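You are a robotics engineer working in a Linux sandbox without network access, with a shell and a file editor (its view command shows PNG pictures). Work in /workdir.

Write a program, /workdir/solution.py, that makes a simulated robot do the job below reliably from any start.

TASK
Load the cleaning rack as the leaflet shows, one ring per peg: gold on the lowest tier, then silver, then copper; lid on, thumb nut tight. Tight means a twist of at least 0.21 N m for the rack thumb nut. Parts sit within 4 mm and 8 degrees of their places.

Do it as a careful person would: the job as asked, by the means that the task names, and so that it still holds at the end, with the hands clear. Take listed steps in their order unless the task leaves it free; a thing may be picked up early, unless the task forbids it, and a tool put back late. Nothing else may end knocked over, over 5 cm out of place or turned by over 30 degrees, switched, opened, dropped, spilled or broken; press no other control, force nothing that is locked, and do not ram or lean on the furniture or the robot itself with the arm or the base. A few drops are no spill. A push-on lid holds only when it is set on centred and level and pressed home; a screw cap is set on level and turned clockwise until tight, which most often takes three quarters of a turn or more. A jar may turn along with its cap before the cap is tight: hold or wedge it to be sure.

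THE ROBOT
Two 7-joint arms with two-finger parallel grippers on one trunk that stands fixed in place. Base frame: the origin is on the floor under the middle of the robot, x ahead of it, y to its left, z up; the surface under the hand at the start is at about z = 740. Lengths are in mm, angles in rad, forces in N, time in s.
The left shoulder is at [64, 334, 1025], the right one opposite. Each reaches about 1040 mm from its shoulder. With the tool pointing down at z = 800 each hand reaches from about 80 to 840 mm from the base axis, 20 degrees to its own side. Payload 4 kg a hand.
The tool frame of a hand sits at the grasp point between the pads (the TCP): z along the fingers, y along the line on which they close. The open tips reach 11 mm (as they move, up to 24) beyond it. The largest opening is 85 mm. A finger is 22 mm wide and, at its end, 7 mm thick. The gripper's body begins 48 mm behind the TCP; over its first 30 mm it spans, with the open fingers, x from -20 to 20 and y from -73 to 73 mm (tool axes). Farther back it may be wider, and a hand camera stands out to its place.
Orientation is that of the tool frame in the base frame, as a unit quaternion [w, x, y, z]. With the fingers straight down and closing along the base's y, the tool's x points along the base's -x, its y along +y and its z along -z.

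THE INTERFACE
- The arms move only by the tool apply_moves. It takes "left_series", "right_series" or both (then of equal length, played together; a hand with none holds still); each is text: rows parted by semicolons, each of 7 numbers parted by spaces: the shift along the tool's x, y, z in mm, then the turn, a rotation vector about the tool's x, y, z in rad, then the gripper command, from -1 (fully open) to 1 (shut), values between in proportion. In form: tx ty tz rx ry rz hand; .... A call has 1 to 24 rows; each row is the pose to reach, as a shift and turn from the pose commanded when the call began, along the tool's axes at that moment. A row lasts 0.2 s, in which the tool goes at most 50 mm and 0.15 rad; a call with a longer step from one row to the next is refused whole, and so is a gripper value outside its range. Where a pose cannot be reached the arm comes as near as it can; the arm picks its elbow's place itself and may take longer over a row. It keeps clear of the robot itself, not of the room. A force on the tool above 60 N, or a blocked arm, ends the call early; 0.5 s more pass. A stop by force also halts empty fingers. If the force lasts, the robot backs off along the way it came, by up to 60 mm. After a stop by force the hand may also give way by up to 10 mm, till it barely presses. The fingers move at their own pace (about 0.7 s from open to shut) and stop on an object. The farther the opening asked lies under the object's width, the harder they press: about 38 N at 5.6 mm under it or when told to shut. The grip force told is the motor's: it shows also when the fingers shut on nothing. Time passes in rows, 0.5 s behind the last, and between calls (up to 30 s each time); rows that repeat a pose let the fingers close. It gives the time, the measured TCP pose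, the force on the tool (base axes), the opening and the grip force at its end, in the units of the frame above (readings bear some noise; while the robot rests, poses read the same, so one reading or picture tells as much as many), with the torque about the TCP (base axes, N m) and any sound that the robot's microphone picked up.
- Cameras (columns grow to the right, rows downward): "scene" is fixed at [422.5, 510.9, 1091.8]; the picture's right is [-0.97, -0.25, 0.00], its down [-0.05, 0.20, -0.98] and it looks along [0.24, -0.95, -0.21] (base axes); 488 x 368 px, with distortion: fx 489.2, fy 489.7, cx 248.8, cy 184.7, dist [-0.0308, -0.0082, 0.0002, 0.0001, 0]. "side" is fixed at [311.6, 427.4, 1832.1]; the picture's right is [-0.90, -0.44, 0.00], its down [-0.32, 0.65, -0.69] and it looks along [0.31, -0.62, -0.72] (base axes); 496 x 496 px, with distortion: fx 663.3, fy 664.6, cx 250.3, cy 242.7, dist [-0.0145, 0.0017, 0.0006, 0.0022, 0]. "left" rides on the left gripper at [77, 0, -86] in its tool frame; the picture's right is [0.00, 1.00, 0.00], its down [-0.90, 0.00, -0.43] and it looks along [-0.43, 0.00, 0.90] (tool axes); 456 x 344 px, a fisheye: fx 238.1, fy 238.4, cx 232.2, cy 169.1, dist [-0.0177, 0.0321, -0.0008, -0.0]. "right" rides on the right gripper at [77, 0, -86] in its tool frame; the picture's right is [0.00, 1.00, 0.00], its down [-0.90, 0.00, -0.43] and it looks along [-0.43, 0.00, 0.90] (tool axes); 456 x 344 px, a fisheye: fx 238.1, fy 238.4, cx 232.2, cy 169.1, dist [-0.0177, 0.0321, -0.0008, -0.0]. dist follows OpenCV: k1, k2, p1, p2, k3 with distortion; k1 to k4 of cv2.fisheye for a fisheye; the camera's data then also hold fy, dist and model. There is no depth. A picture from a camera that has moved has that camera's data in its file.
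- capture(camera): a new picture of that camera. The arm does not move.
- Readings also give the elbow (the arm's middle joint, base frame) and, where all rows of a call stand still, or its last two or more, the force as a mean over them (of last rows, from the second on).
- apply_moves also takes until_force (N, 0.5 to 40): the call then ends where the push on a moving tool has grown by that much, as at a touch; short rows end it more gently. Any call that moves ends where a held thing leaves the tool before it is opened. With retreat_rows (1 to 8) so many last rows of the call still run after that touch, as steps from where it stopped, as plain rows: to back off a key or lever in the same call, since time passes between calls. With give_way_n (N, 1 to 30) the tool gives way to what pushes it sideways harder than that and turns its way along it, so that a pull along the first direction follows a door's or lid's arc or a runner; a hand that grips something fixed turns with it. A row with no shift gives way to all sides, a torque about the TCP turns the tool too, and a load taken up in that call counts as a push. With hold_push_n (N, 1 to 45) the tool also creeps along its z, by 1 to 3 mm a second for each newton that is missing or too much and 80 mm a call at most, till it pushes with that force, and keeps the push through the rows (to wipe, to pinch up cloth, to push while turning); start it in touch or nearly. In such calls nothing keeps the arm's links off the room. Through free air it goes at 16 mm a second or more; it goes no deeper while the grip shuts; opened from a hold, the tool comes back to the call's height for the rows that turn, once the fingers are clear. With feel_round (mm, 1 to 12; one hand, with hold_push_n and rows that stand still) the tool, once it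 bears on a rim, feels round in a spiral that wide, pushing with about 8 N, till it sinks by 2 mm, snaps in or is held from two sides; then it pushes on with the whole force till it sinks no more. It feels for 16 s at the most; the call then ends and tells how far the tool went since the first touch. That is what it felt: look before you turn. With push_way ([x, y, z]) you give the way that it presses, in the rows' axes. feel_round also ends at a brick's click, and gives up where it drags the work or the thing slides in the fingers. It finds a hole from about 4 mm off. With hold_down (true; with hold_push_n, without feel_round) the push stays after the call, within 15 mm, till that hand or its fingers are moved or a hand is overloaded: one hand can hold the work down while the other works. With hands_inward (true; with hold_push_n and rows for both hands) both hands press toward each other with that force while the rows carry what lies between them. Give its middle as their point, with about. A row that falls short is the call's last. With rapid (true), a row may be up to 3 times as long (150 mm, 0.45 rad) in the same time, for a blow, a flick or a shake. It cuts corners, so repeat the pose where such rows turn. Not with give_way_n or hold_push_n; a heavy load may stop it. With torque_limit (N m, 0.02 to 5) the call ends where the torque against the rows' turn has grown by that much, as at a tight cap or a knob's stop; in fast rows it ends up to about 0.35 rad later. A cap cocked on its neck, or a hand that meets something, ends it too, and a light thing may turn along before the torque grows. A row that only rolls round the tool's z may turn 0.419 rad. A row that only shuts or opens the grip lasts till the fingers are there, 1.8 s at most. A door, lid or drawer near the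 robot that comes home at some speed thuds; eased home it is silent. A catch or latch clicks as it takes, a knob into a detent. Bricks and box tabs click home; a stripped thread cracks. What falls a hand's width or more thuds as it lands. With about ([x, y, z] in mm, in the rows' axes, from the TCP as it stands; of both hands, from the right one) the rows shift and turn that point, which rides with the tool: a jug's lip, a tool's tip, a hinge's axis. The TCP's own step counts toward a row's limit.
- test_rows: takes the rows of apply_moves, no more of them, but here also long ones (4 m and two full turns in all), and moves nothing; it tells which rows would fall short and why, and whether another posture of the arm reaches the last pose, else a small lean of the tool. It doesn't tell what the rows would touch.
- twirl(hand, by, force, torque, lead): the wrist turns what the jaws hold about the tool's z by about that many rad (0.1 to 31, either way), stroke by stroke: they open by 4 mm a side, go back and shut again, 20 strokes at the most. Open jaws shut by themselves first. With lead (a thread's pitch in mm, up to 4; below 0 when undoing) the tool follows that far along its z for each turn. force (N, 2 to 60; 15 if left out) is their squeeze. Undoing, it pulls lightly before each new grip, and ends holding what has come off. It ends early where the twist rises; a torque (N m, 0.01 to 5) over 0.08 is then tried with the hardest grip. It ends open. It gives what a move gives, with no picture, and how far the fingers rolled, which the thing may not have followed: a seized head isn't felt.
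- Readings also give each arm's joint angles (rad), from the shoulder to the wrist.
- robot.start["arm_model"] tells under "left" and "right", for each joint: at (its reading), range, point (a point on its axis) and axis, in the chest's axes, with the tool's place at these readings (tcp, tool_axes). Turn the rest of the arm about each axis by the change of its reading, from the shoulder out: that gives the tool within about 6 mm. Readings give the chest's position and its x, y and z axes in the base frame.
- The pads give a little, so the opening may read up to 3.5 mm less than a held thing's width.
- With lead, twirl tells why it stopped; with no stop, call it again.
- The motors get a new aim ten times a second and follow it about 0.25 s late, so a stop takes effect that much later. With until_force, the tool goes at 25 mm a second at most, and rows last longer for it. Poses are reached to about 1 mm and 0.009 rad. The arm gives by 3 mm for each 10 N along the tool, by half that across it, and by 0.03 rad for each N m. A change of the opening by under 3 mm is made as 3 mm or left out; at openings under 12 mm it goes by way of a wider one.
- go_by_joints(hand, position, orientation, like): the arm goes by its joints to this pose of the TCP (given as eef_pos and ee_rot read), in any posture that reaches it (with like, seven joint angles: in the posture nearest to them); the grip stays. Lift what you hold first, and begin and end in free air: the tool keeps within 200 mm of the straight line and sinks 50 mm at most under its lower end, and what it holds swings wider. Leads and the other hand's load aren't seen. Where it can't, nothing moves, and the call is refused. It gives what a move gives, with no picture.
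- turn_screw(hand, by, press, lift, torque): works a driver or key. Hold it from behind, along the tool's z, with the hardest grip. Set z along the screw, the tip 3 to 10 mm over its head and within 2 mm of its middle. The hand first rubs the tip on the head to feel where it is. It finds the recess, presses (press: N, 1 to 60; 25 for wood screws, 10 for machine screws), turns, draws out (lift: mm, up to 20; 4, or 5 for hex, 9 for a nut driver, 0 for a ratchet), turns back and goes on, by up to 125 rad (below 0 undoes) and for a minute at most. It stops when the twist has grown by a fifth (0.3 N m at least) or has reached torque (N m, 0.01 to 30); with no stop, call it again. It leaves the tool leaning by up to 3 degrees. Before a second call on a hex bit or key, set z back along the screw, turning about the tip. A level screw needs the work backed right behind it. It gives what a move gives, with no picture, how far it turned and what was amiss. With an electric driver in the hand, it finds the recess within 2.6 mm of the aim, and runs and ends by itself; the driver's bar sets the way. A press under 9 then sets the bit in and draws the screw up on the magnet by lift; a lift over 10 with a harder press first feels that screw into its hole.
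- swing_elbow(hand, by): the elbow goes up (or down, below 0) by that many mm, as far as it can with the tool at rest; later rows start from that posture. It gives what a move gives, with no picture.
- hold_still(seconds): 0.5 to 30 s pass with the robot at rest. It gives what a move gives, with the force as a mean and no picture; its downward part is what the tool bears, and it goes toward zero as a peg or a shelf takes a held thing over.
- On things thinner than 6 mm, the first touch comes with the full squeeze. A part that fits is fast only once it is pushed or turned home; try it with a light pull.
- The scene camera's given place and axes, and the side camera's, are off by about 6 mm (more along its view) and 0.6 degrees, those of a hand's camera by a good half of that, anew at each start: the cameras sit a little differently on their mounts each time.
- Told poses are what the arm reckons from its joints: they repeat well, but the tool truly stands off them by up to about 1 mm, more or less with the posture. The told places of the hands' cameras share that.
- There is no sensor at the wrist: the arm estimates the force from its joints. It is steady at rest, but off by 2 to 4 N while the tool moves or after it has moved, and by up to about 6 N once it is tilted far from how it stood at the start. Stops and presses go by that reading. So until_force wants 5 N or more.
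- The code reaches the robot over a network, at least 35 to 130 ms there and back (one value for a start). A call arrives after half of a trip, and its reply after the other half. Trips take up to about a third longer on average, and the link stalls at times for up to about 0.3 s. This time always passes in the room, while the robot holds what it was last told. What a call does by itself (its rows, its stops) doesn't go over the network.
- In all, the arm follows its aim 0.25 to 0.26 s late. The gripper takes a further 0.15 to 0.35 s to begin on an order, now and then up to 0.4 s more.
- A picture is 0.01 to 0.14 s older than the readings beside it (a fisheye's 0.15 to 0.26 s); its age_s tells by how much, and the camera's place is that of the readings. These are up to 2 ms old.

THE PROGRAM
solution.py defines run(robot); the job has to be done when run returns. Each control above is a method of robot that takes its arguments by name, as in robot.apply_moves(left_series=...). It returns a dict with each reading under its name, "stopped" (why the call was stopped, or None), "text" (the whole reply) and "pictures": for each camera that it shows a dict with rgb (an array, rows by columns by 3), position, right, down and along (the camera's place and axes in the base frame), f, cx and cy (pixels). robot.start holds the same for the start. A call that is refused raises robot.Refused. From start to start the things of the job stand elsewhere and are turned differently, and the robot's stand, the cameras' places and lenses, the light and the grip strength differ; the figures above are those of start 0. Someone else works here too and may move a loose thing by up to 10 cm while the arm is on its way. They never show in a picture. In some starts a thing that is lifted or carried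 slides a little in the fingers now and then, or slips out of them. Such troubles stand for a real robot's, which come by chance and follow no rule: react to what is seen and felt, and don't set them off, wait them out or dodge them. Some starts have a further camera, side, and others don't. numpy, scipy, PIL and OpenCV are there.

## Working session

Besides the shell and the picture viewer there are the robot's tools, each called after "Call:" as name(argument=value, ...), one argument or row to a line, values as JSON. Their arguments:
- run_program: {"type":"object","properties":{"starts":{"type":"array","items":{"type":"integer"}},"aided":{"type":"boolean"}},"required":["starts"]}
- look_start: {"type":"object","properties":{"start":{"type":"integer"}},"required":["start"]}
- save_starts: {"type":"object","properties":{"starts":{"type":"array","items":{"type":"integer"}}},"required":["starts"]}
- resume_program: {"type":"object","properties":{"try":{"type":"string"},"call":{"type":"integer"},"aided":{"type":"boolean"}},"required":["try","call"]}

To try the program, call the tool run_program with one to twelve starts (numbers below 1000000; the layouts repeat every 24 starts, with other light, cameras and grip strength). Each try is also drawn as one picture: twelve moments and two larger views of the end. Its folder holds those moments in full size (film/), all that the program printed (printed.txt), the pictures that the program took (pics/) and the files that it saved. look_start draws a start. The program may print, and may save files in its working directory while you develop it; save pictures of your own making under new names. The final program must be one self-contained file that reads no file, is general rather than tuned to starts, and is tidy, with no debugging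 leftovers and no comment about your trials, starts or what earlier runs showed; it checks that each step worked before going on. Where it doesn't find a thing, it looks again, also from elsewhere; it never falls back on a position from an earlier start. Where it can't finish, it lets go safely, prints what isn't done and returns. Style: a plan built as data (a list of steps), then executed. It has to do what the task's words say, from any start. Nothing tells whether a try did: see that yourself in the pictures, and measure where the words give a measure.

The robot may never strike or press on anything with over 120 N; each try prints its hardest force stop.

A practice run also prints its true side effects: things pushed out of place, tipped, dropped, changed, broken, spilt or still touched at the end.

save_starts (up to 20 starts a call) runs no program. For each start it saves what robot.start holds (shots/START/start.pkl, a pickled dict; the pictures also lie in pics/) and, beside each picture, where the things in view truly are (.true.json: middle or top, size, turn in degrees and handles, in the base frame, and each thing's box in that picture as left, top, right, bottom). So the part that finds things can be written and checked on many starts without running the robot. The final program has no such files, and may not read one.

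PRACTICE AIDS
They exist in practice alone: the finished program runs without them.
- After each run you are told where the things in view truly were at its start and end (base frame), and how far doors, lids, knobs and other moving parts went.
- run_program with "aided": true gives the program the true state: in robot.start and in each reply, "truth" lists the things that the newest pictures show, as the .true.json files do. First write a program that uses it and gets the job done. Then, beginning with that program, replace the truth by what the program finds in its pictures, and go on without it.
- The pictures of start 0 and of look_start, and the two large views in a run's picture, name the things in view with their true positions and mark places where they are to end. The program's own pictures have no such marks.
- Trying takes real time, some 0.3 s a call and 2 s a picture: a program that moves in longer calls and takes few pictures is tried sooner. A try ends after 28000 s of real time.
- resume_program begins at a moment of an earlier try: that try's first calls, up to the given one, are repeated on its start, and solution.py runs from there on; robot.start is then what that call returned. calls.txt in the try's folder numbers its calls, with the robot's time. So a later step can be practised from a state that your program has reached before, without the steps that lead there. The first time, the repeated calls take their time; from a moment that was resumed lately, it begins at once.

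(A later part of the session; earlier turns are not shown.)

View /workdir/view/s0_scene.png

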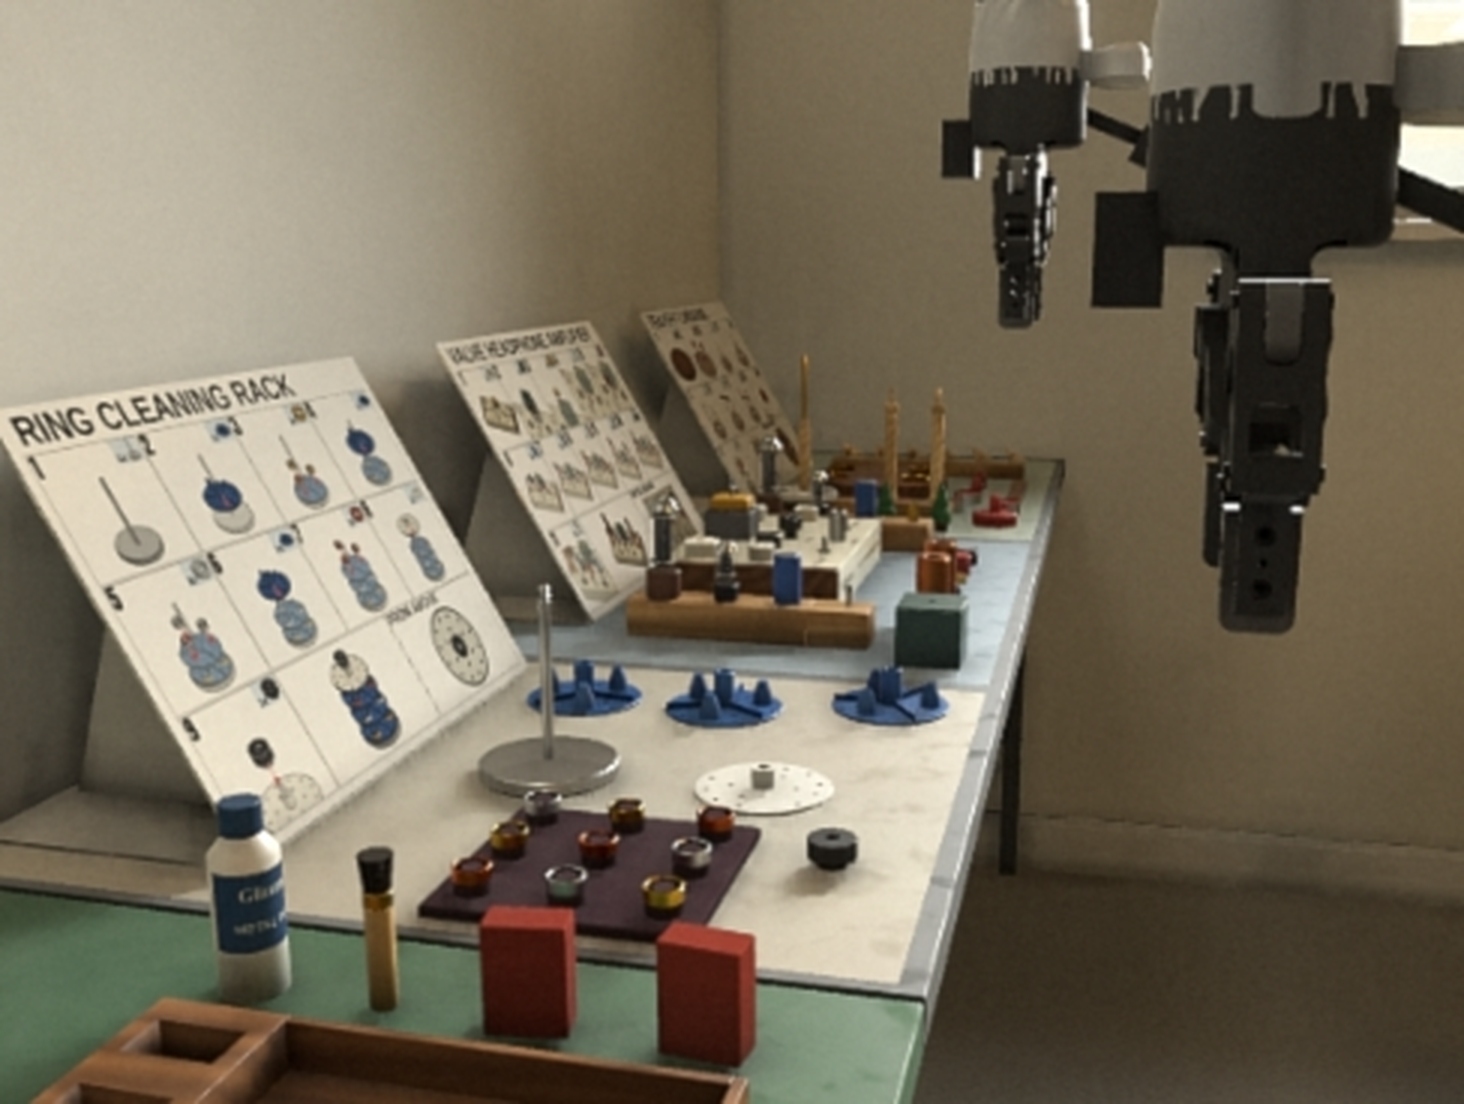

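View /workdir/view/s0_side.png

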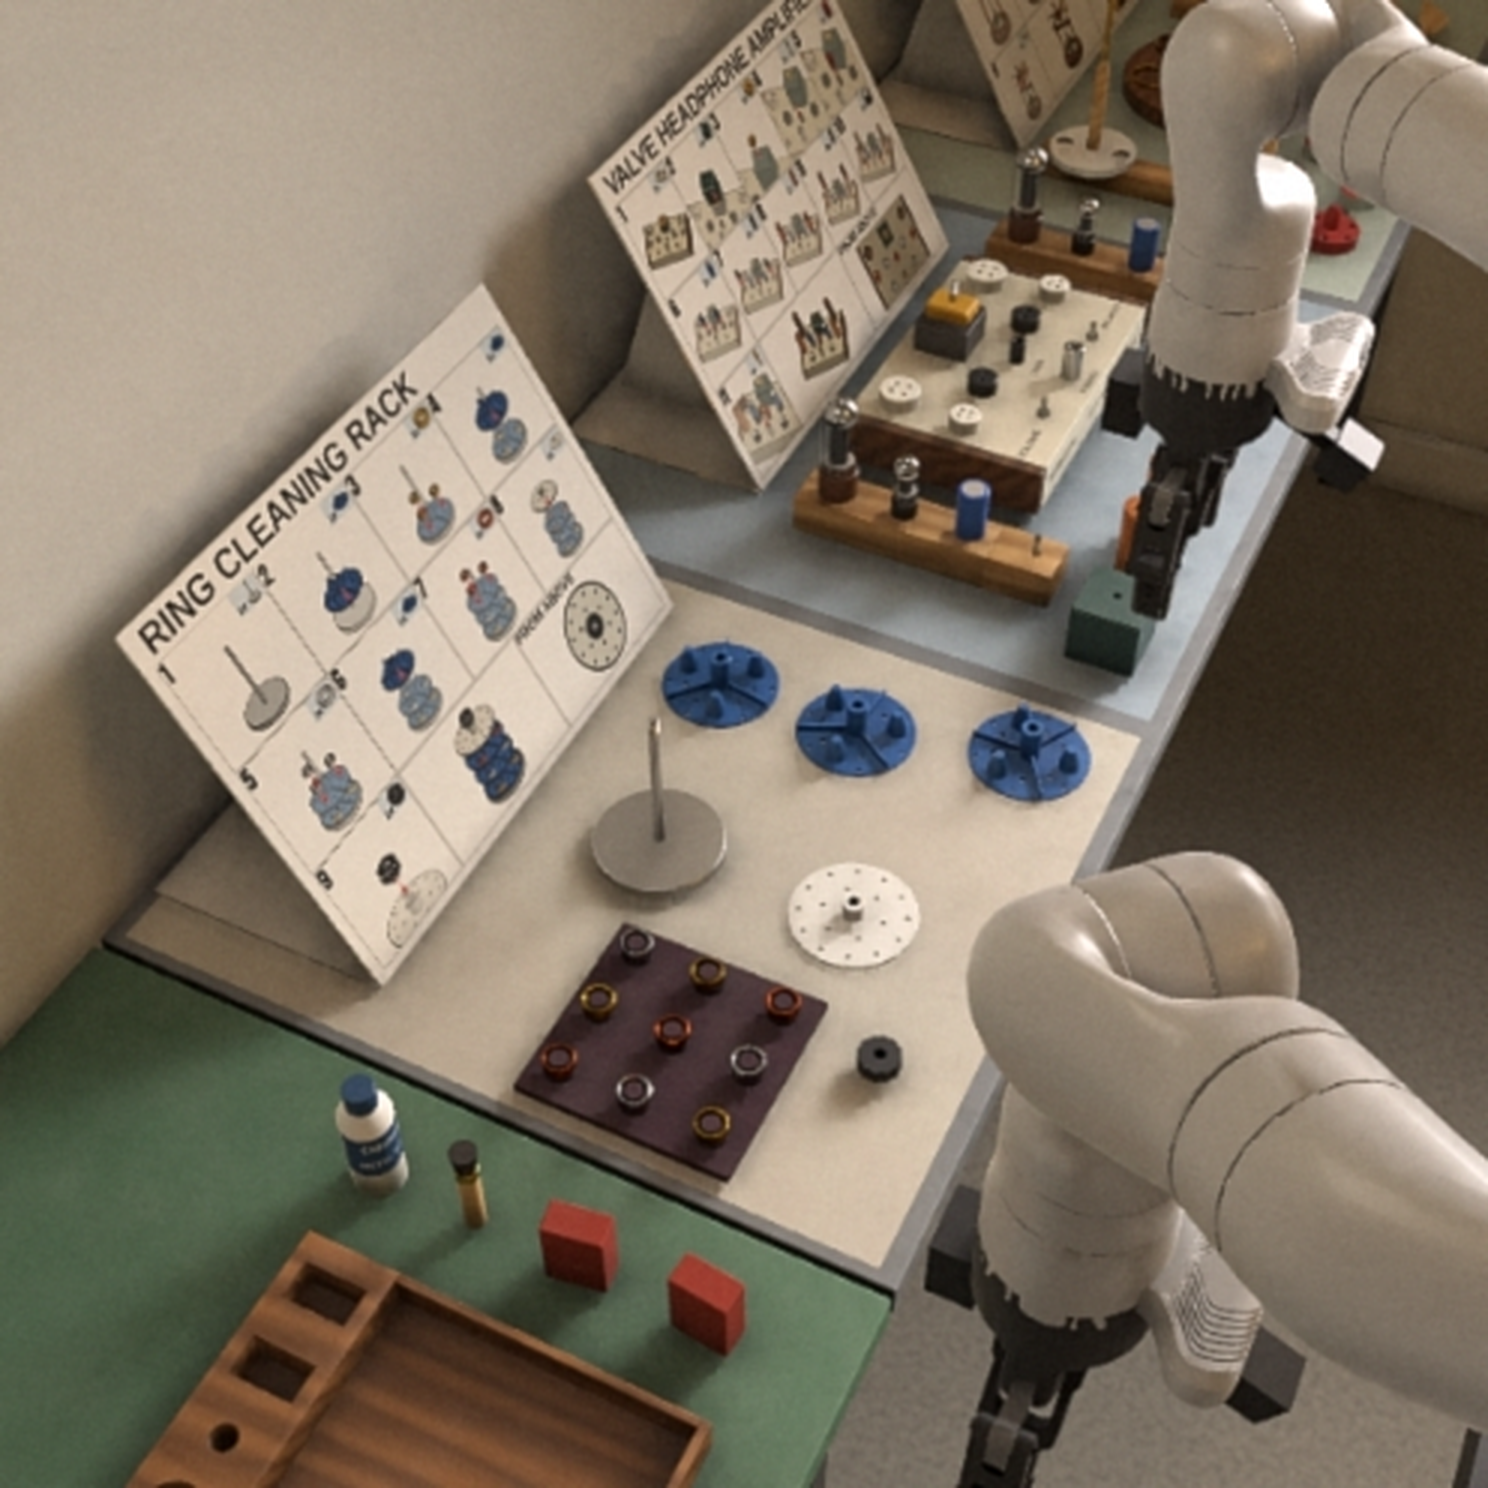

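View /workdir/view/s0_right.png

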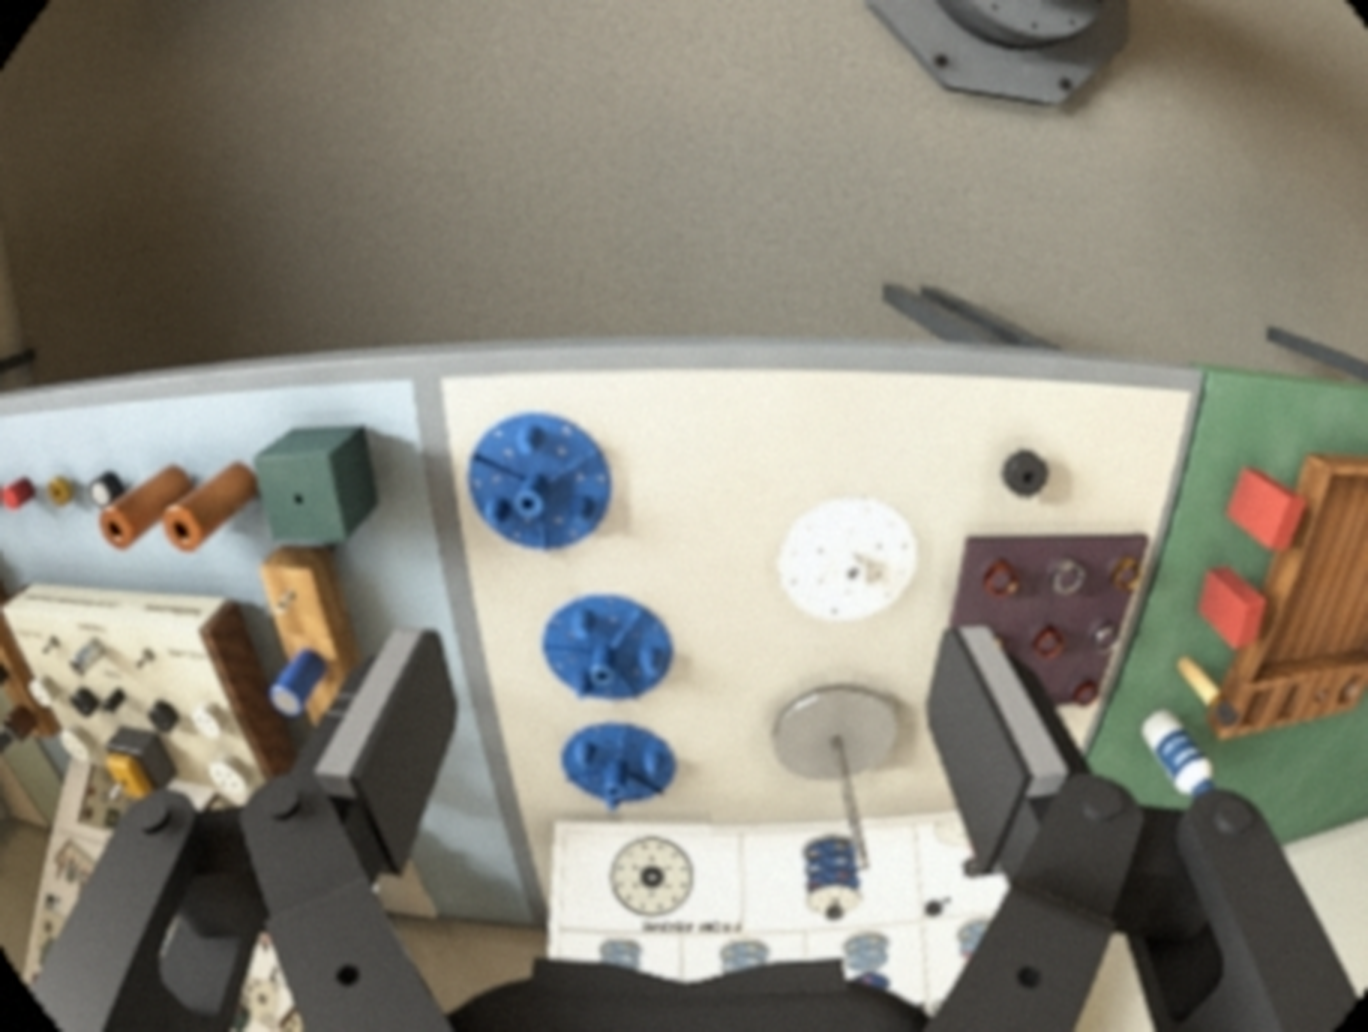

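```bash
cd /workdir; cat > tools/summ.py <<'E'
import pickle, json, glob, numpy as np
for i in range(24):
    s=pickle.load(open(f'shots/{i}/start.pkl','rb'))
    th={}
    for f in glob.glob(f'shots/{i}/pics/*.true.json'):
        for t in json.load(open(f))['things']:
            th[(t['name'],tuple(t['centre']))]=t
    g=lambda n:[ (int(t['centre'][0]),int(t['centre'][1])) for t in th.values() if n in t['name']]
    odd=[(t['name'],t['centre'],t['tilt']) for t in th.values() if 'ring' in t['name'] and (t['centre'][2]!=760 or t['tilt'])]
    print(i,'side' in s['pictures'],'R',[int(x) for x in s['right_eef_pos']],'L',[int(x) for x in s['left_eef_pos']],'st',g('stand'),'ti',g('tier'),'lid',g('lid'),'nut',g('nut'),'g',g('gold')[:1],len(g('ring')),odd, [t['foot_top_z'][0] for t in th.values() if 'stand' in t['name']])
E
python3 tools/summ.py
python3 -c "
from PIL import Image
W=Image.new('RGB',(456*4,344*3))
for i in range(12):
    W.paste(Image.open(f'shots/{i+4}/pics/000_right.png').resize((456,344)),((i%4)*456,(i//4)*344))
W.save('view/m.png')
"
```

```text
0 True R [483, -483, 1054] L [376, 14, 991] st [(784, -378)] ti [(579, -580), (705, -545), (820, -545)] lid [(635, -383)] nut [(568, -275)] g [(640, -178)] 9 [] [740.0]
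1 True R [407, -411, 1088] L [376, 4, 1022] st [(732, -424)] ti [(565, -580), (705, -595), (820, -595)] lid [(569, -430)] nut [(832, -380)] g [(640, -228)] 9 [] [740.0]
2 True R [480, -401, 998] L [375, -23, 1053] st [(742, -329)] ti [(555, -467), (689, -506), (820, -495)] lid [(568, -323)] nut [(556, -207)] g [(640, -128)] 9 [] [740.0]
3 True R [542, -521, 990] L [375, 25, 1026] st [(714, -352)] ti [(567, -548), (705, -495), (820, -495)] lid [(585, -341)] nut [(575, -237)] g [(640, -128)] 9 [] [740.0]
4 True R [413, -457, 1091] L [375, -11, 1006] st [(782, -315)] ti [(539, -540), (687, -446), (820, -495)] lid [(538, -312)] nut [(551, -196)] g [(640, -128)] 9 [('plain gold ring', [730.0, -176.0, 756.0], 23)] [740.0]
5 True R [400, -538, 1091] L [454, -71, 1046] st [(690, -449)] ti [(567, -646), (808, -469), (762, -648)] lid [(571, -448)] nut [(566, -236)] g [(640, -228)] 9 [] [740.0]
6 True R [508, -488, 1027] L [375, 20, 1026] st [(725, -393)] ti [(528, -530), (671, -532), (815, -589)] lid [(583, -386)] nut [(829, -292)] g [(640, -178)] 9 [] [740.0]
7 True R [522, -515, 1032] L [541, -45, 1089] st [(676, -356)] ti [(556, -538), (692, -487), (820, -495)] lid [(539, -341)] nut [(841, -263)] g [(640, -128)] 9 [] [740.0]
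8 True R [510, -479, 1017] L [542, 24, 1067] st [(707, -356)] ti [(567, -422), (705, -495), (820, -495)] lid [(542, -263)] nut [(819, -264)] g [(640, -128)] 9 [] [740.0]
9 True R [484, -576, 1011] L [375, -4, 982] st [(757, -442)] ti [(561, -591), (691, -603), (820, -595)] lid [(564, -417)] nut [(550, -308)] g [(640, -228)] 9 [] [740.0]
10 True R [467, -590, 1014] L [375, -14, 1025] st [(722, -375)] ti [(560, -605), (705, -545), (820, -545)] lid [(587, -404)] nut [(547, -273)] g [(640, -178)] 9 [] [740.0]
11 True R [544, -545, 993] L [374, -38, 1040] st [(705, -390)] ti [(545, -495), (691, -529), (820, -545)] lid [(553, -334)] nut [(831, -375)] g [(640, -178)] 9 [] [740.0]
12 True R [470, -609, 1026] L [375, -27, 1090] st [(751, -370)] ti [(573, -506), (697, -534), (820, -545)] lid [(569, -369)] nut [(550, -253)] g [(640, -178)] 9 [] [740.0]
13 True R [403, -503, 1091] L [373, -51, 997] st [(685, -403)] ti [(571, -584), (705, -545), (829, -559)] lid [(544, -221)] nut [(808, -421)] g [(640, -178)] 9 [] [740.0]
14 True R [459, -427, 1047] L [540, 55, 1088] st [(765, -343)] ti [(564, -518), (698, -538), (820, -504)] lid [(553, -347)] nut [(541, -225)] g [(640, -128)] 9 [] [740.0]
15 True R [551, -510, 997] L [376, 13, 1009] st [(743, -402)] ti [(558, -532), (690, -552), (820, -545)] lid [(558, -380)] nut [(528, -172)] g [(640, -178)] 9 [] [740.0]
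16 True R [489, -444, 1056] L [376, -3, 1038] st [(750, -380)] ti [(570, -593), (704, -528), (820, -545)] lid [(566, -438)] nut [(542, -268)] g [(640, -178)] 9 [] [740.0]
17 True R [524, -539, 988] L [376, -11, 1047] st [(693, -359)] ti [(672, -528), (819, -354), (805, -534)] lid [(568, -351)] nut [(559, -203)] g [(640, -128)] 9 [] [740.0]
18 True R [377, -528, 1039] L [376, -12, 1033] st [(770, -440)] ti [(563, -563), (705, -595), (820, -595)] lid [(555, -417)] nut [(532, -262)] g [(640, -228)] 9 [] [740.0]
19 True R [426, -459, 1085] L [375, -6, 1052] st [(741, -376)] ti [(572, -550), (702, -529), (820, -545)] lid [(564, -411)] nut [(841, -240)] g [(640, -178)] 9 [] [740.0]
20 True R [374, -558, 1070] L [374, -43, 1076] st [(773, -447)] ti [(576, -622), (705, -595), (820, -595)] lid [(633, -448)] nut [(552, -276)] g [(640, -228)] 9 [] [740.0]
21 True R [488, -570, 992] L [376, 13, 1038] st [(763, -345)] ti [(583, -482), (705, -495), (820, -495)] lid [(532, -122)] nut [(651, -307)] g [(639, -128)] 9 [] [740.0]
22 True R [483, -576, 1056] L [375, 11, 1028] st [(771, -347)] ti [(554, -510), (682, -507), (813, -519)] lid [(585, -378)] nut [(532, -201)] g [(640, -128)] 9 [] [740.0]
23 True R [523, -514, 1034] L [376, 0, 990] st [(775, -344)] ti [(552, -505), (699, -497), (820, -495)] lid [(653, -348)] nut [(577, -248)] g [(640, -128)] 9 [] [740.0]
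```

View /workdir/view/m.png

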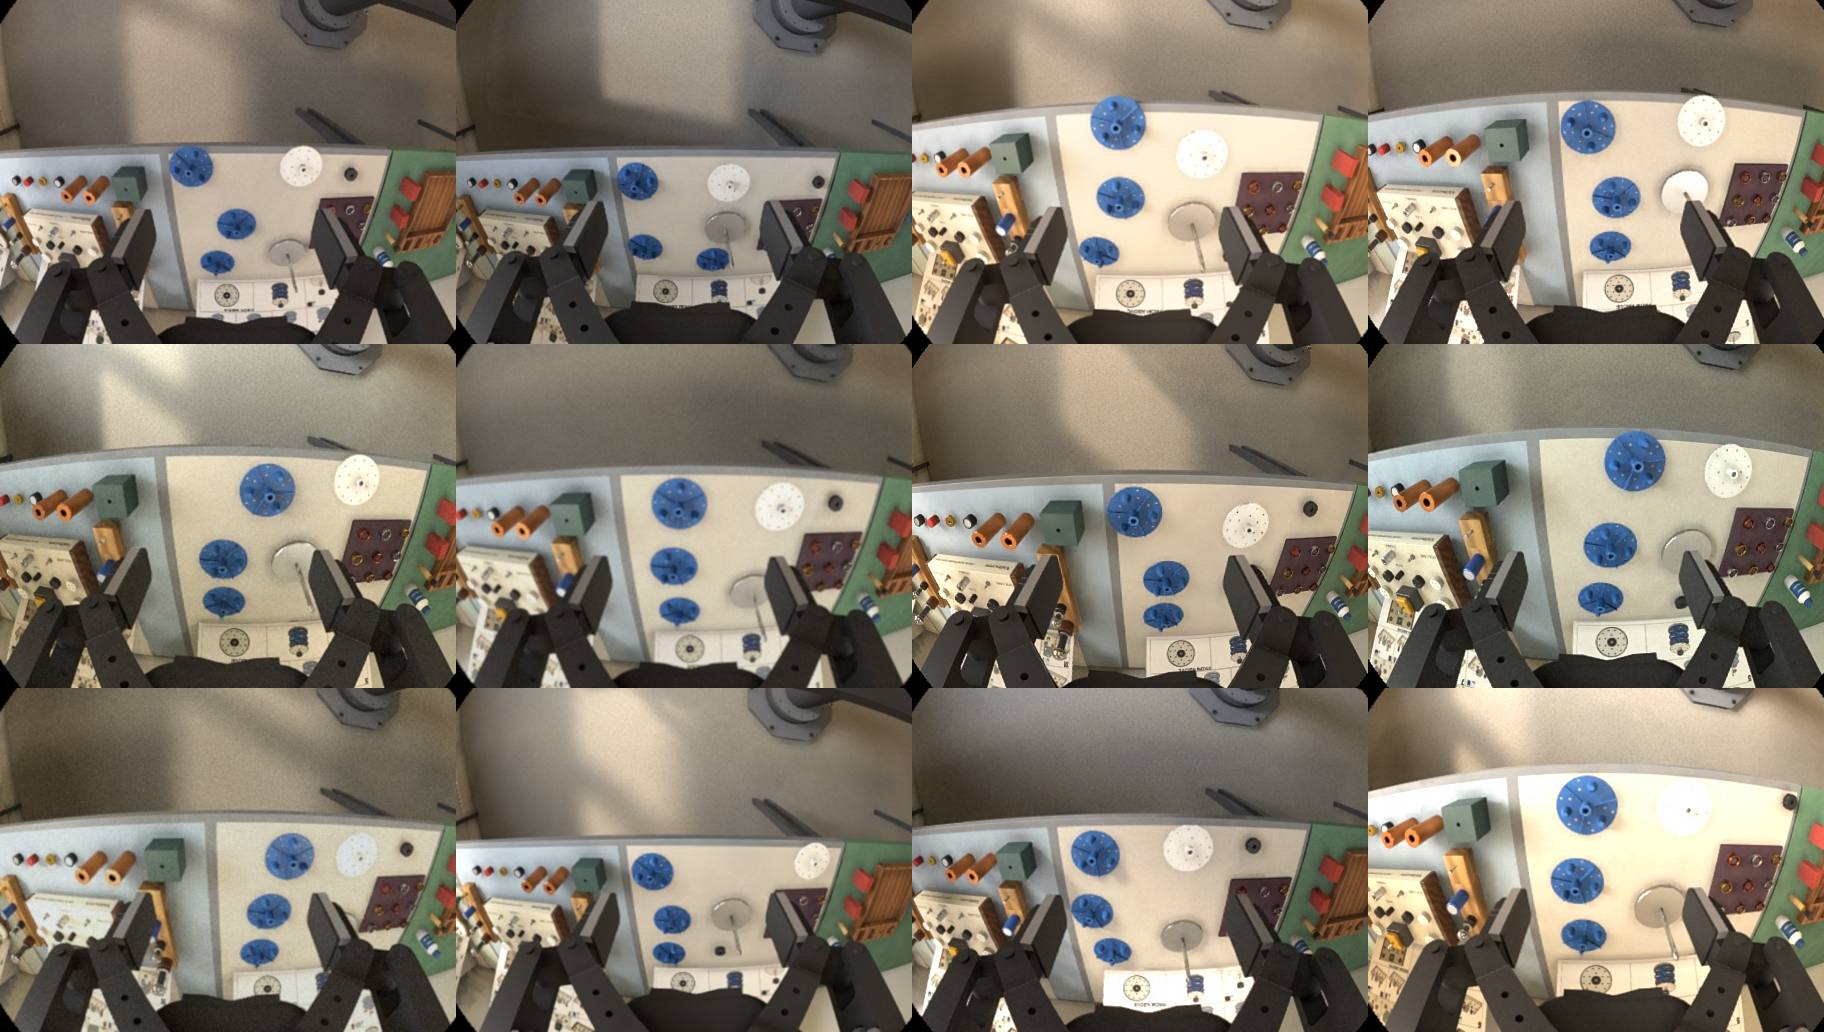

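Call:
look_start(
  start=4,
)

```text
clock: 0.0
left_eef_pos: [375.9, -11.4, 1006.6]
left_ee_rot: [0.0, 0.001, 1.0, 0.0]
left_contact_force: [0.0, 0.0, 0.0]
left_moment: [0.0, 0.0, 0.0]
left_gripper_width: 85.2
left_gripper_force: 0.0
left_joint angles: [0.737, 0.41, -0.126, 1.473, 0.052, 1.262, 2.276]
left_elbow: [187.2, 221.9, 1411.0]
right_eef_pos: [413.2, -457.6, 1091.4]
right_ee_rot: [0.0, 0.001, 1.0, 0.0]
right_contact_force: [0.0, 0.0, 0.0]
right_moment: [0.0, 0.0, 0.0]
right_gripper_width: 85.2
right_gripper_force: 0.1
right_joint angles: [0.258, 0.169, 0.737, 1.566, -0.113, 1.452, -2.658]
right_elbow: [133.9, -318.0, 1438.9]
chest position: [0.0, -0.2, 1024.8]
chest axes: [[1.0, -0.0004, 0.0], [0.0004, 1.0, 0.0], [0.0, 0.0, 1.0]]
pictures: runs/003_start4/pics/000_scene.png, runs/003_start4/pics/000_right.png, runs/003_start4/pics/000_left.png, runs/003_start4/pics/000_side.png
```

```bash
cd /workdir; python3 -c "
from PIL import Image
im=Image.open('shots/4/pics/000_side.png'); im.resize((im.width*3,im.height*3),Image.LANCZOS).save('view/a.png')
"; cat shots/4/pics/000_side.true.json | python3 -c "
import json,sys
for t in json.load(sys.stdin)['things']:
    if 'gold' in t['name']: print(t)"
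```

```text
{'name': 'plain gold ring', 'centre': [640.0, -128.0, 760.0], 'size': [22.0, 22.0, 8.0], 'yaw': -90.0, 'tilt': 0, 'foot_top_z': [756.0, 764.0], 'box': [220, 409, 238, 427]}
{'name': 'plain gold ring', 'centre': [695.0, -232.0, 760.0], 'size': [22.0, 22.0, 8.0], 'yaw': -90.0, 'tilt': 0, 'foot_top_z': [756.0, 764.0], 'box': [222, 346, 239, 361]}
{'name': 'plain gold ring', 'centre': [730.0, -176.0, 756.0], 'size': [22.0, 22.0, 8.0], 'yaw': -93.0, 'tilt': 23, 'foot_top_z': [747.0, 765.0], 'box': [177, 365, 195, 382]}
```

View /workdir/view/a.png

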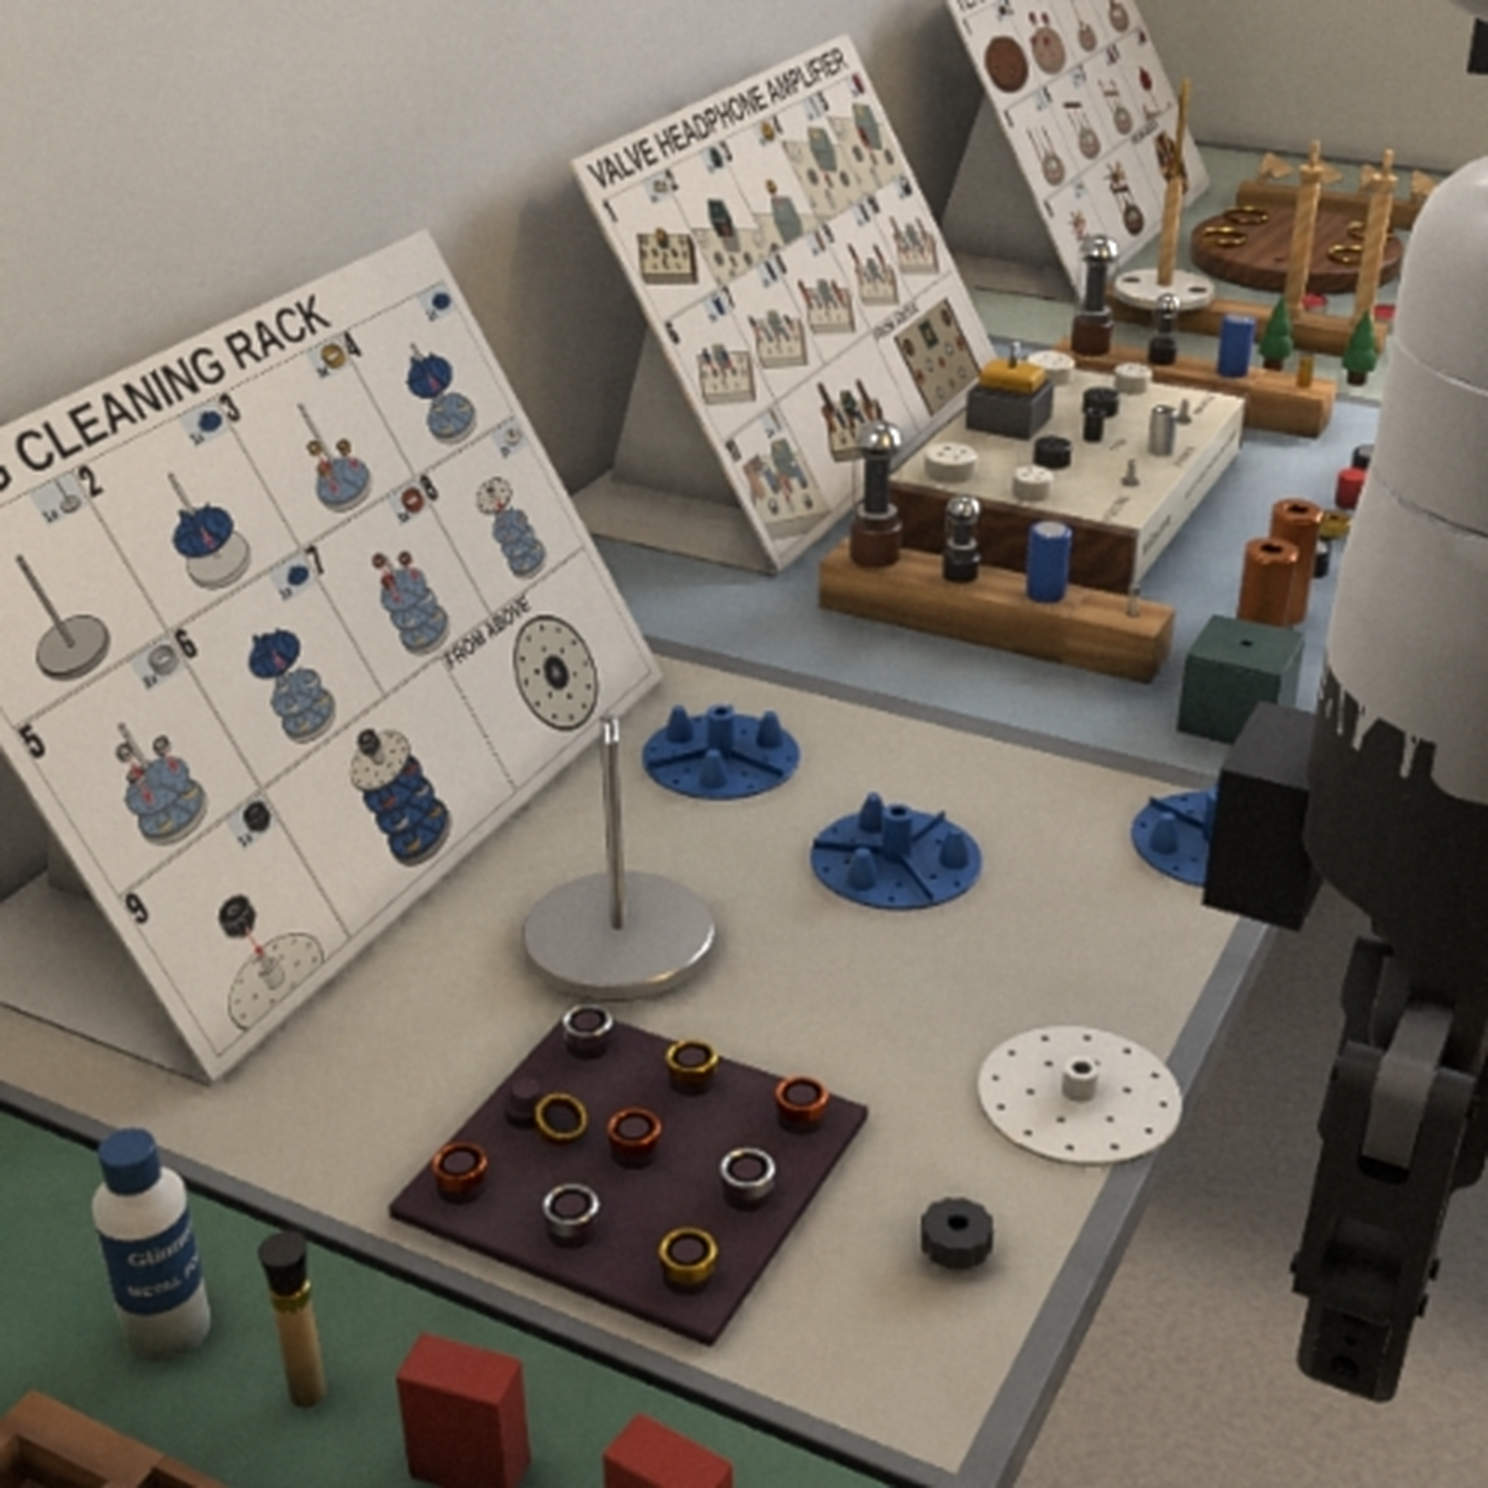

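```bash
cd /workdir; cat > tools/base.py <<'E'
import time, pickle
import numpy as np, cv2
from scipy.spatial.transform import Rotation as Rot

def rotvec(v): return Rot.from_rotvec(v).as_matrix()
def logrot(R): return Rot.from_matrix(R).as_rotvec()
DOWN = np.diag([-1.0, 1.0, -1.0])
def attitude(yaw, lean=0.0):
    """yaw about base z; lean>0 leans the wrist toward the camera side."""
    return rotvec([0, 0, yaw]) @ DOWN @ rotvec([0, -lean, 0])

class Arm:
    def __init__(s, robot, side):
        s.robot, s.side = robot, side
        s.grip = -1.0
        s.take(robot.start)
    def take(s, r):
        s.last = r
        s.p = np.array(r[s.side + '_eef_pos'], float)
        w, x, y, z = r[s.side + '_ee_rot']
        s.R = Rot.from_quat([x, y, z, w]).as_matrix()
        s.f = np.array(r[s.side + '_contact_force'], float)
        s.w = r[s.side + '_gripper_width']
        return r
    def rows(s, p, R, grip, step=40, turn=0.13, hold=0):
        d = s.R.T @ (np.asarray(p, float) - s.p); w = logrot(s.R.T @ R)
        n = max(1, int(np.ceil(max(np.linalg.norm(d) / step, np.linalg.norm(w) / turn))))
        return [np.r_[d * k / n, w * k / n, grip] for k in list(range(1, n + 1)) + [n] * hold]
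    def send(s, rows, **kw):
        txt = '; '.join(' '.join('%.4f' % v for v in r) for r in rows)
        return s.take(s.robot.apply_moves(**{s.side + '_series': txt}, **kw))
    def go(s, p=None, R=None, grip=None, step=40, hold=0, **kw):
        p = s.p if p is None else p; R = s.R if R is None else R
        if grip is not None: s.grip = grip
        while True:
            rows = s.rows(p, R, s.grip, step, hold=hold)
            r = s.send(rows[:24], **kw)
            if len(rows) <= 24 or r['stopped']: return r
    def look(s):
        r = s.robot.capture(camera=s.side)
        return r['pictures'][s.side]
E
cat > tools/ex1.py <<'E'

def run(robot):
    A = Arm(robot, 'right'); L = Arm(robot, 'left')
    T = robot.start['truth']
    print(type(T), T if not isinstance(T, list) else T[:2])
    log = []
    def shot(tag, arm=A):
        t=time.time(); pic = arm.look(); log.append((tag, pic, arm.p.copy(), arm.R.copy())); print(tag, arm.p, arm.last[arm.side+'_joint angles'], round(time.time()-t,2))
    t=time.time(); r = A.go([650, -400, 950], attitude(0)); print(time.time()-t, r.keys(), r['pictures'].keys()); print(r['text'])
    shot('over')
    # leaflet
    for y in (-330, -420, -510):
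        for x, z in ((850, 900), (880, 960)):
            r = A.go([x, y, z], attitude(0, 0.45)); print(r['stopped'])
            shot('leaf')
    A.go([750, -450, 960], attitude(0))
    A.go([579, -580, 900], attitude(0))
    for yaw, lean, z in ((0, -0.3, 810), (0, 0.0, 800), (0, 0.5, 790), (0.0, 0.9, 790), (0.6, 0.9, 790)):
        A.go([579, -580, z], attitude(yaw, lean)); shot('tier')
    A.go([579, -580, 880], attitude(0))
    A.go([635, -383, 880], attitude(0))
    for yaw, lean, z in ((0, 0.0, 790), (0.0, 0.9, 785)):
        A.go([635, -383, z], attitude(yaw, lean)); shot('lid')
    A.go([600, -383, 850], attitude(0))
    for yaw, lean, z in ((0, 0.0, 790), (0.0, 0.9, 785)):
        A.go([568, -275, z], attitude(yaw, lean)); shot('nut')
    A.go([568, -275, 850], attitude(0))
    for yaw, lean, z in ((0, 0.0, 800), (0.0, 0.9, 795)):
        A.go([640, -230, z], attitude(yaw, lean)); shot('rings')
    A.go([640, -300, 920], attitude(0))
    for yaw, lean, z in ((0, 0.0, 900), (0.0, 0.9, 890)):
        A.go([784, -378, z], attitude(yaw, lean)); shot('rod')
    A.go([740, -378, 830], attitude(0, 0.9)); shot('base')
    pickle.dump(log, open('log.pkl', 'wb'))
E
cat tools/base.py tools/ex1.py > solution.py
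```

```text
(no output)
```

Call:
run_program(
  starts=[0],
  aided=true,
)

```text
start 0: the program ran to its end; ended at 59 s after 49 calls; force stops 0; side effects: none; picture: runs/004_start0/film.png
truly, at the start (base frame, mm): cleaning rack stand middle [784.0, -378.0, 807.0], turned 85.0 degrees; peg tier middle [579.0, -580.0, 756.0], turned -89.0 degrees; plain gold ring middle [640.0, -178.0, 760.0], turned -90.0 degrees; plain gold ring middle [696.0, -282.0, 760.0], turned -88.0 degrees; plain gold ring middle [750.0, -230.0, 760.0], turned -90.0 degrees; peg tier middle [705.0, -545.0, 756.0], turned -65.0 degrees; plain silver ring middle [640.0, -230.0, 760.0], turned -90.0 degrees; plain silver ring middle [695.0, -178.0, 760.0], turned -90.0 degrees; plain silver ring middle [750.0, -282.0, 760.0], turned -90.0 degrees; peg tier middle [820.0, -545.0, 756.0], turned -40.0 degrees; plain copper ring middle [640.0, -282.0, 760.0], turned -90.0 degrees; plain copper ring middle [695.0, -230.0, 760.0], turned -90.0 degrees; plain copper ring middle [750.0, -178.0, 760.0], turned -90.0 degrees; rack lid middle [635.0, -383.0, 749.0], turned 94.0 degrees; rack thumb nut middle [568.0, -275.0, 749.0], turned -124.0 degrees; rouge bar middle [585.0, -65.0, 767.0], turned -96.0 degrees
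truly, at the end (base frame, mm): cleaning rack stand middle [784.0, -378.0, 807.0], turned 85.0 degrees; peg tier middle [579.0, -580.0, 756.0], turned -89.0 degrees; plain gold ring middle [640.0, -178.0, 760.0], turned -90.0 degrees; plain gold ring middle [696.0, -282.0, 760.0], turned -88.0 degrees; plain gold ring middle [750.0, -230.0, 760.0], turned -90.0 degrees; peg tier middle [705.0, -545.0, 756.0], turned -65.0 degrees; plain silver ring middle [640.0, -230.0, 760.0], turned -90.0 degrees; plain silver ring middle [695.0, -178.0, 760.0], turned -90.0 degrees; plain silver ring middle [750.0, -282.0, 760.0], turned -90.0 degrees; peg tier middle [820.0, -545.0, 756.0], turned -40.0 degrees; plain copper ring middle [640.0, -282.0, 760.0], turned -90.0 degrees; plain copper ring middle [695.0, -230.0, 760.0], turned -90.0 degrees; plain copper ring middle [750.0, -178.0, 760.0], turned -90.0 degrees; rack lid middle [635.0, -383.0, 749.0], turned 94.0 degrees; rack thumb nut middle [568.0, -275.0, 749.0], turned -124.0 degrees; rack leaflet middle [989.0, -395.0, 873.0], turned -90.0 degrees
contact_force: [0.4, 0.0, 0.0]
left_moment: [0.02, 0.05, 0.06]
left_gripper_width: 85.2
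left_gripper_force: 0.1
left_joint angles: [0.764, 0.375, -0.026, 1.571, 0.009, 1.194, 2.351]
left_elbow: [175.0, 227.0, 1415.9]
right_eef_pos: [649.9, -400.2, 950.3]
right_ee_rot: [-0.001, -0.001, 1.0, -0.001]
right_contact_force: [-0.1, 0.4, -0.1]
right_moment: [-0.16, -0.05, 0.0]
right_gripper_width: 85.2
right_gripper_force: 0.1
right_joint angles: [0.206, 0.824, 0.747, 1.065, -0.525, 1.429, -2.704]
right_elbow: [367.1, -273.0, 1306.9]
right joints allow a turn about the tool's z of: [0.524, -6.283]
chest position: [0.0, 0.1, 1024.7]
chest axes: [[1.0, 0.0, 0.0], [0.0, 1.0, 0.0], [0.0, 0.0, 1.0]]
over [ 649.9 -400.2  950.3] [0.206, 0.824, 0.747, 1.065, -0.525, 1.429, -2.704] 0.88
None
leaf [ 849.9 -330.5  899.8] [0.23, 1.038, 0.682, 0.848, -0.723, 0.976, -2.819] 0.62
None
leaf [ 879.9 -330.1  959.8] [0.133, 1.105, 0.705, 0.459, -0.7, 1.23, -2.974] 0.63
None
leaf [ 850.9 -420.   899.7] [0.072, 1.045, 0.634, 0.813, -0.74, 0.991, -2.69] 0.72
None
leaf [ 879.3 -419.4  961.6] [-0.017, 1.121, 0.663, 0.401, -0.71, 1.257, -2.868] 0.59
None
leaf [ 850.2 -509.6  900.6] [-0.094, 1.1, 0.63, 0.677, -0.785, 1.077, -2.597] 0.58
None
leaf [ 876.5 -510.5  953.2] [-0.243, 1.257, 0.656, 0.051, -0.766, 1.41, -2.875] 0.61
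tier [ 579.  -581.1  810.1] [-0.058, 1.21, 0.998, 0.913, -0.707, 1.595, -2.361] 0.8
tier [ 579.  -579.7  800. ] [0.016, 1.049, 0.974, 1.354, -0.883, 1.194, -2.103] 0.62
tier [ 578.5 -579.5  789.5] [-0.253, 0.801, 0.52, 1.873, -1.508, 0.618, -1.253] 0.72
tier [ 579.1 -581.   790.1] [-0.353, 0.944, 0.536, 2.124, -2.232, 1.105, -0.471] 0.78
tier [ 579.2 -579.2  790. ] [-0.552, 1.049, 0.543, 1.669, -1.555, 1.344, -0.562] 0.66
lid [ 635.3 -383.1  790.5] [0.401, 1.108, 1.07, 1.354, -0.983, 1.241, -2.403] 0.68
lid [ 635.1 -383.7  785.2] [0.522, 1.178, 0.995, 2.246, -2.594, 1.194, -0.983] 0.84
nut [ 567.4 -274.   790.4] [0.714, 1.049, 1.136, 1.635, -1.033, 1.166, -2.447] 0.65
nut [ 568.6 -275.2  785.5] [-0.126, 0.969, -0.435, 2.414, -0.347, -1.171, -2.794] 0.83
rings [ 640.1 -230.8  798.5] [0.543, 1.004, 0.778, 1.29, -0.71, 1.129, -2.852] 0.68
rings [ 640.  -230.7  796.2] [-0.087, 0.944, -0.513, 2.162, -0.527, -0.955, -2.621] 0.86
rod [ 773.1 -372.9  900.2] [-0.044, 1.293, 0.855, 0.037, -0.85, 1.815, -3.061] 0.88
rod [ 784.2 -377.8  890.1] [0.41, 0.908, 0.85, 1.735, -2.14, 0.628, -1.332] 0.69
base [ 740.3 -377.3  829.6] [0.449, 1.023, 0.881, 1.913, -2.426, 0.812, -1.096] 0.67
```

```bash
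cd /workdir; ls runs/004_start0 runs/004_start0/pics | head -40; head -c 900 runs/004_start0/printed.txt; cat runs/004_start0/calls.txt | head -8; cat > tools/mont.py <<'E'
import sys, cv2, numpy as np
def mont(ims, cols, scale=1, out='view/m.png', labels=None):
    ims=[cv2.resize(i,None,fx=scale,fy=scale,interpolation=cv2.INTER_CUBIC) if scale!=1 else i.copy() for i in ims]
    h=max(i.shape[0] for i in ims); w=max(i.shape[1] for i in ims)
    rows=(len(ims)+cols-1)//cols
    W=np.zeros((rows*h,cols*w,3),np.uint8)
    for k,i in enumerate(ims):
        if i.ndim==2: i=np.dstack([i]*3)
        i=np.ascontiguousarray(i)
        if labels: cv2.putText(i,str(labels[k]),(3,14),0,0.5,(255,255,0),1)
        W[(k//cols)*h:(k//cols)*h+i.shape[0],(k%cols)*w:(k%cols)*w+i.shape[1]]=i
    cv2.imwrite(out,W[:,:,::-1])
E
python3 -c "
import pickle,sys; sys.path.insert(0,'tools')
from mont import *
L=pickle.load(open('runs/004_start0/log.pkl','rb'))
mont([l[1]['rgb'][::-1,::-1] for l in L[1:7]],2,2)
"
```

```text
runs/004_start0:
calls.txt
film
film.png
log.pkl
pics
printed.txt
solution.py

runs/004_start0/pics:
000_left.json
000_left.png
000_right.json
000_right.png
000_scene.json
000_scene.png
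000_side.json
000_side.png
002_right.json
002_right.png
004_right.json
004_right.png
006_right.json
006_right.png
009_right.json
009_right.png
011_right.json
011_right.png
013_right.json
013_right.png
015_right.json
015_right.png
020_right.json
020_right.png
022_right.json
022_right.png
025_right.json
025_right.png
027_right.json
027_right.png
<class 'list'> [{'name': 'cleaning rack stand', 'centre': [784.0, -378.0, 807.0], 'size': [96.0, 96.0, 134.0], 'yaw': 85.0, 'tilt': 0, 'foot_top_z': [740.0, 874.0]}, {'name': 'peg tier', 'centre': [579.0, -580.0, 756.0], 'size': [91.0, 91.0, 31.0], 'yaw': -89.0, 'tilt': 0, 'foot_top_z': [740.0, 771.0]}]
0.9021642208099365 dict_keys(['stopped', 'text', 'clock', 'left_eef_pos', 'left_ee_rot', 'left_contact_force', 'left_moment', 'left_gripper_width', 'left_gripper_force', 'left_joint angles', 'left_elbow', 'right_eef_pos', 'right_ee_rot', 'right_contact_force', 'right_moment', 'right_gripper_width', 'right_gripper_force', 'right_joint angles', 'right_elbow', "right joints allow a turn about the tool's z of", 'chest position', 'chest axes', 'truth', 'pictures']) dict_keys([])
clock: 1.8
left_eef_pos: [376.0, 14.1, 991.4]
left_ee_rot: [0.0, 0.0, 1.0, -0.001]
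left_contact_force: [0.4, 0.0, 0.1 1.8 s apply_moves
2 1.8 s capture
3 3.6 s apply_moves
4 3.7 s capture
5 4.8 s apply_moves
6 4.9 s capture
7 6.8 s apply_moves
8 6.9 s capture
```

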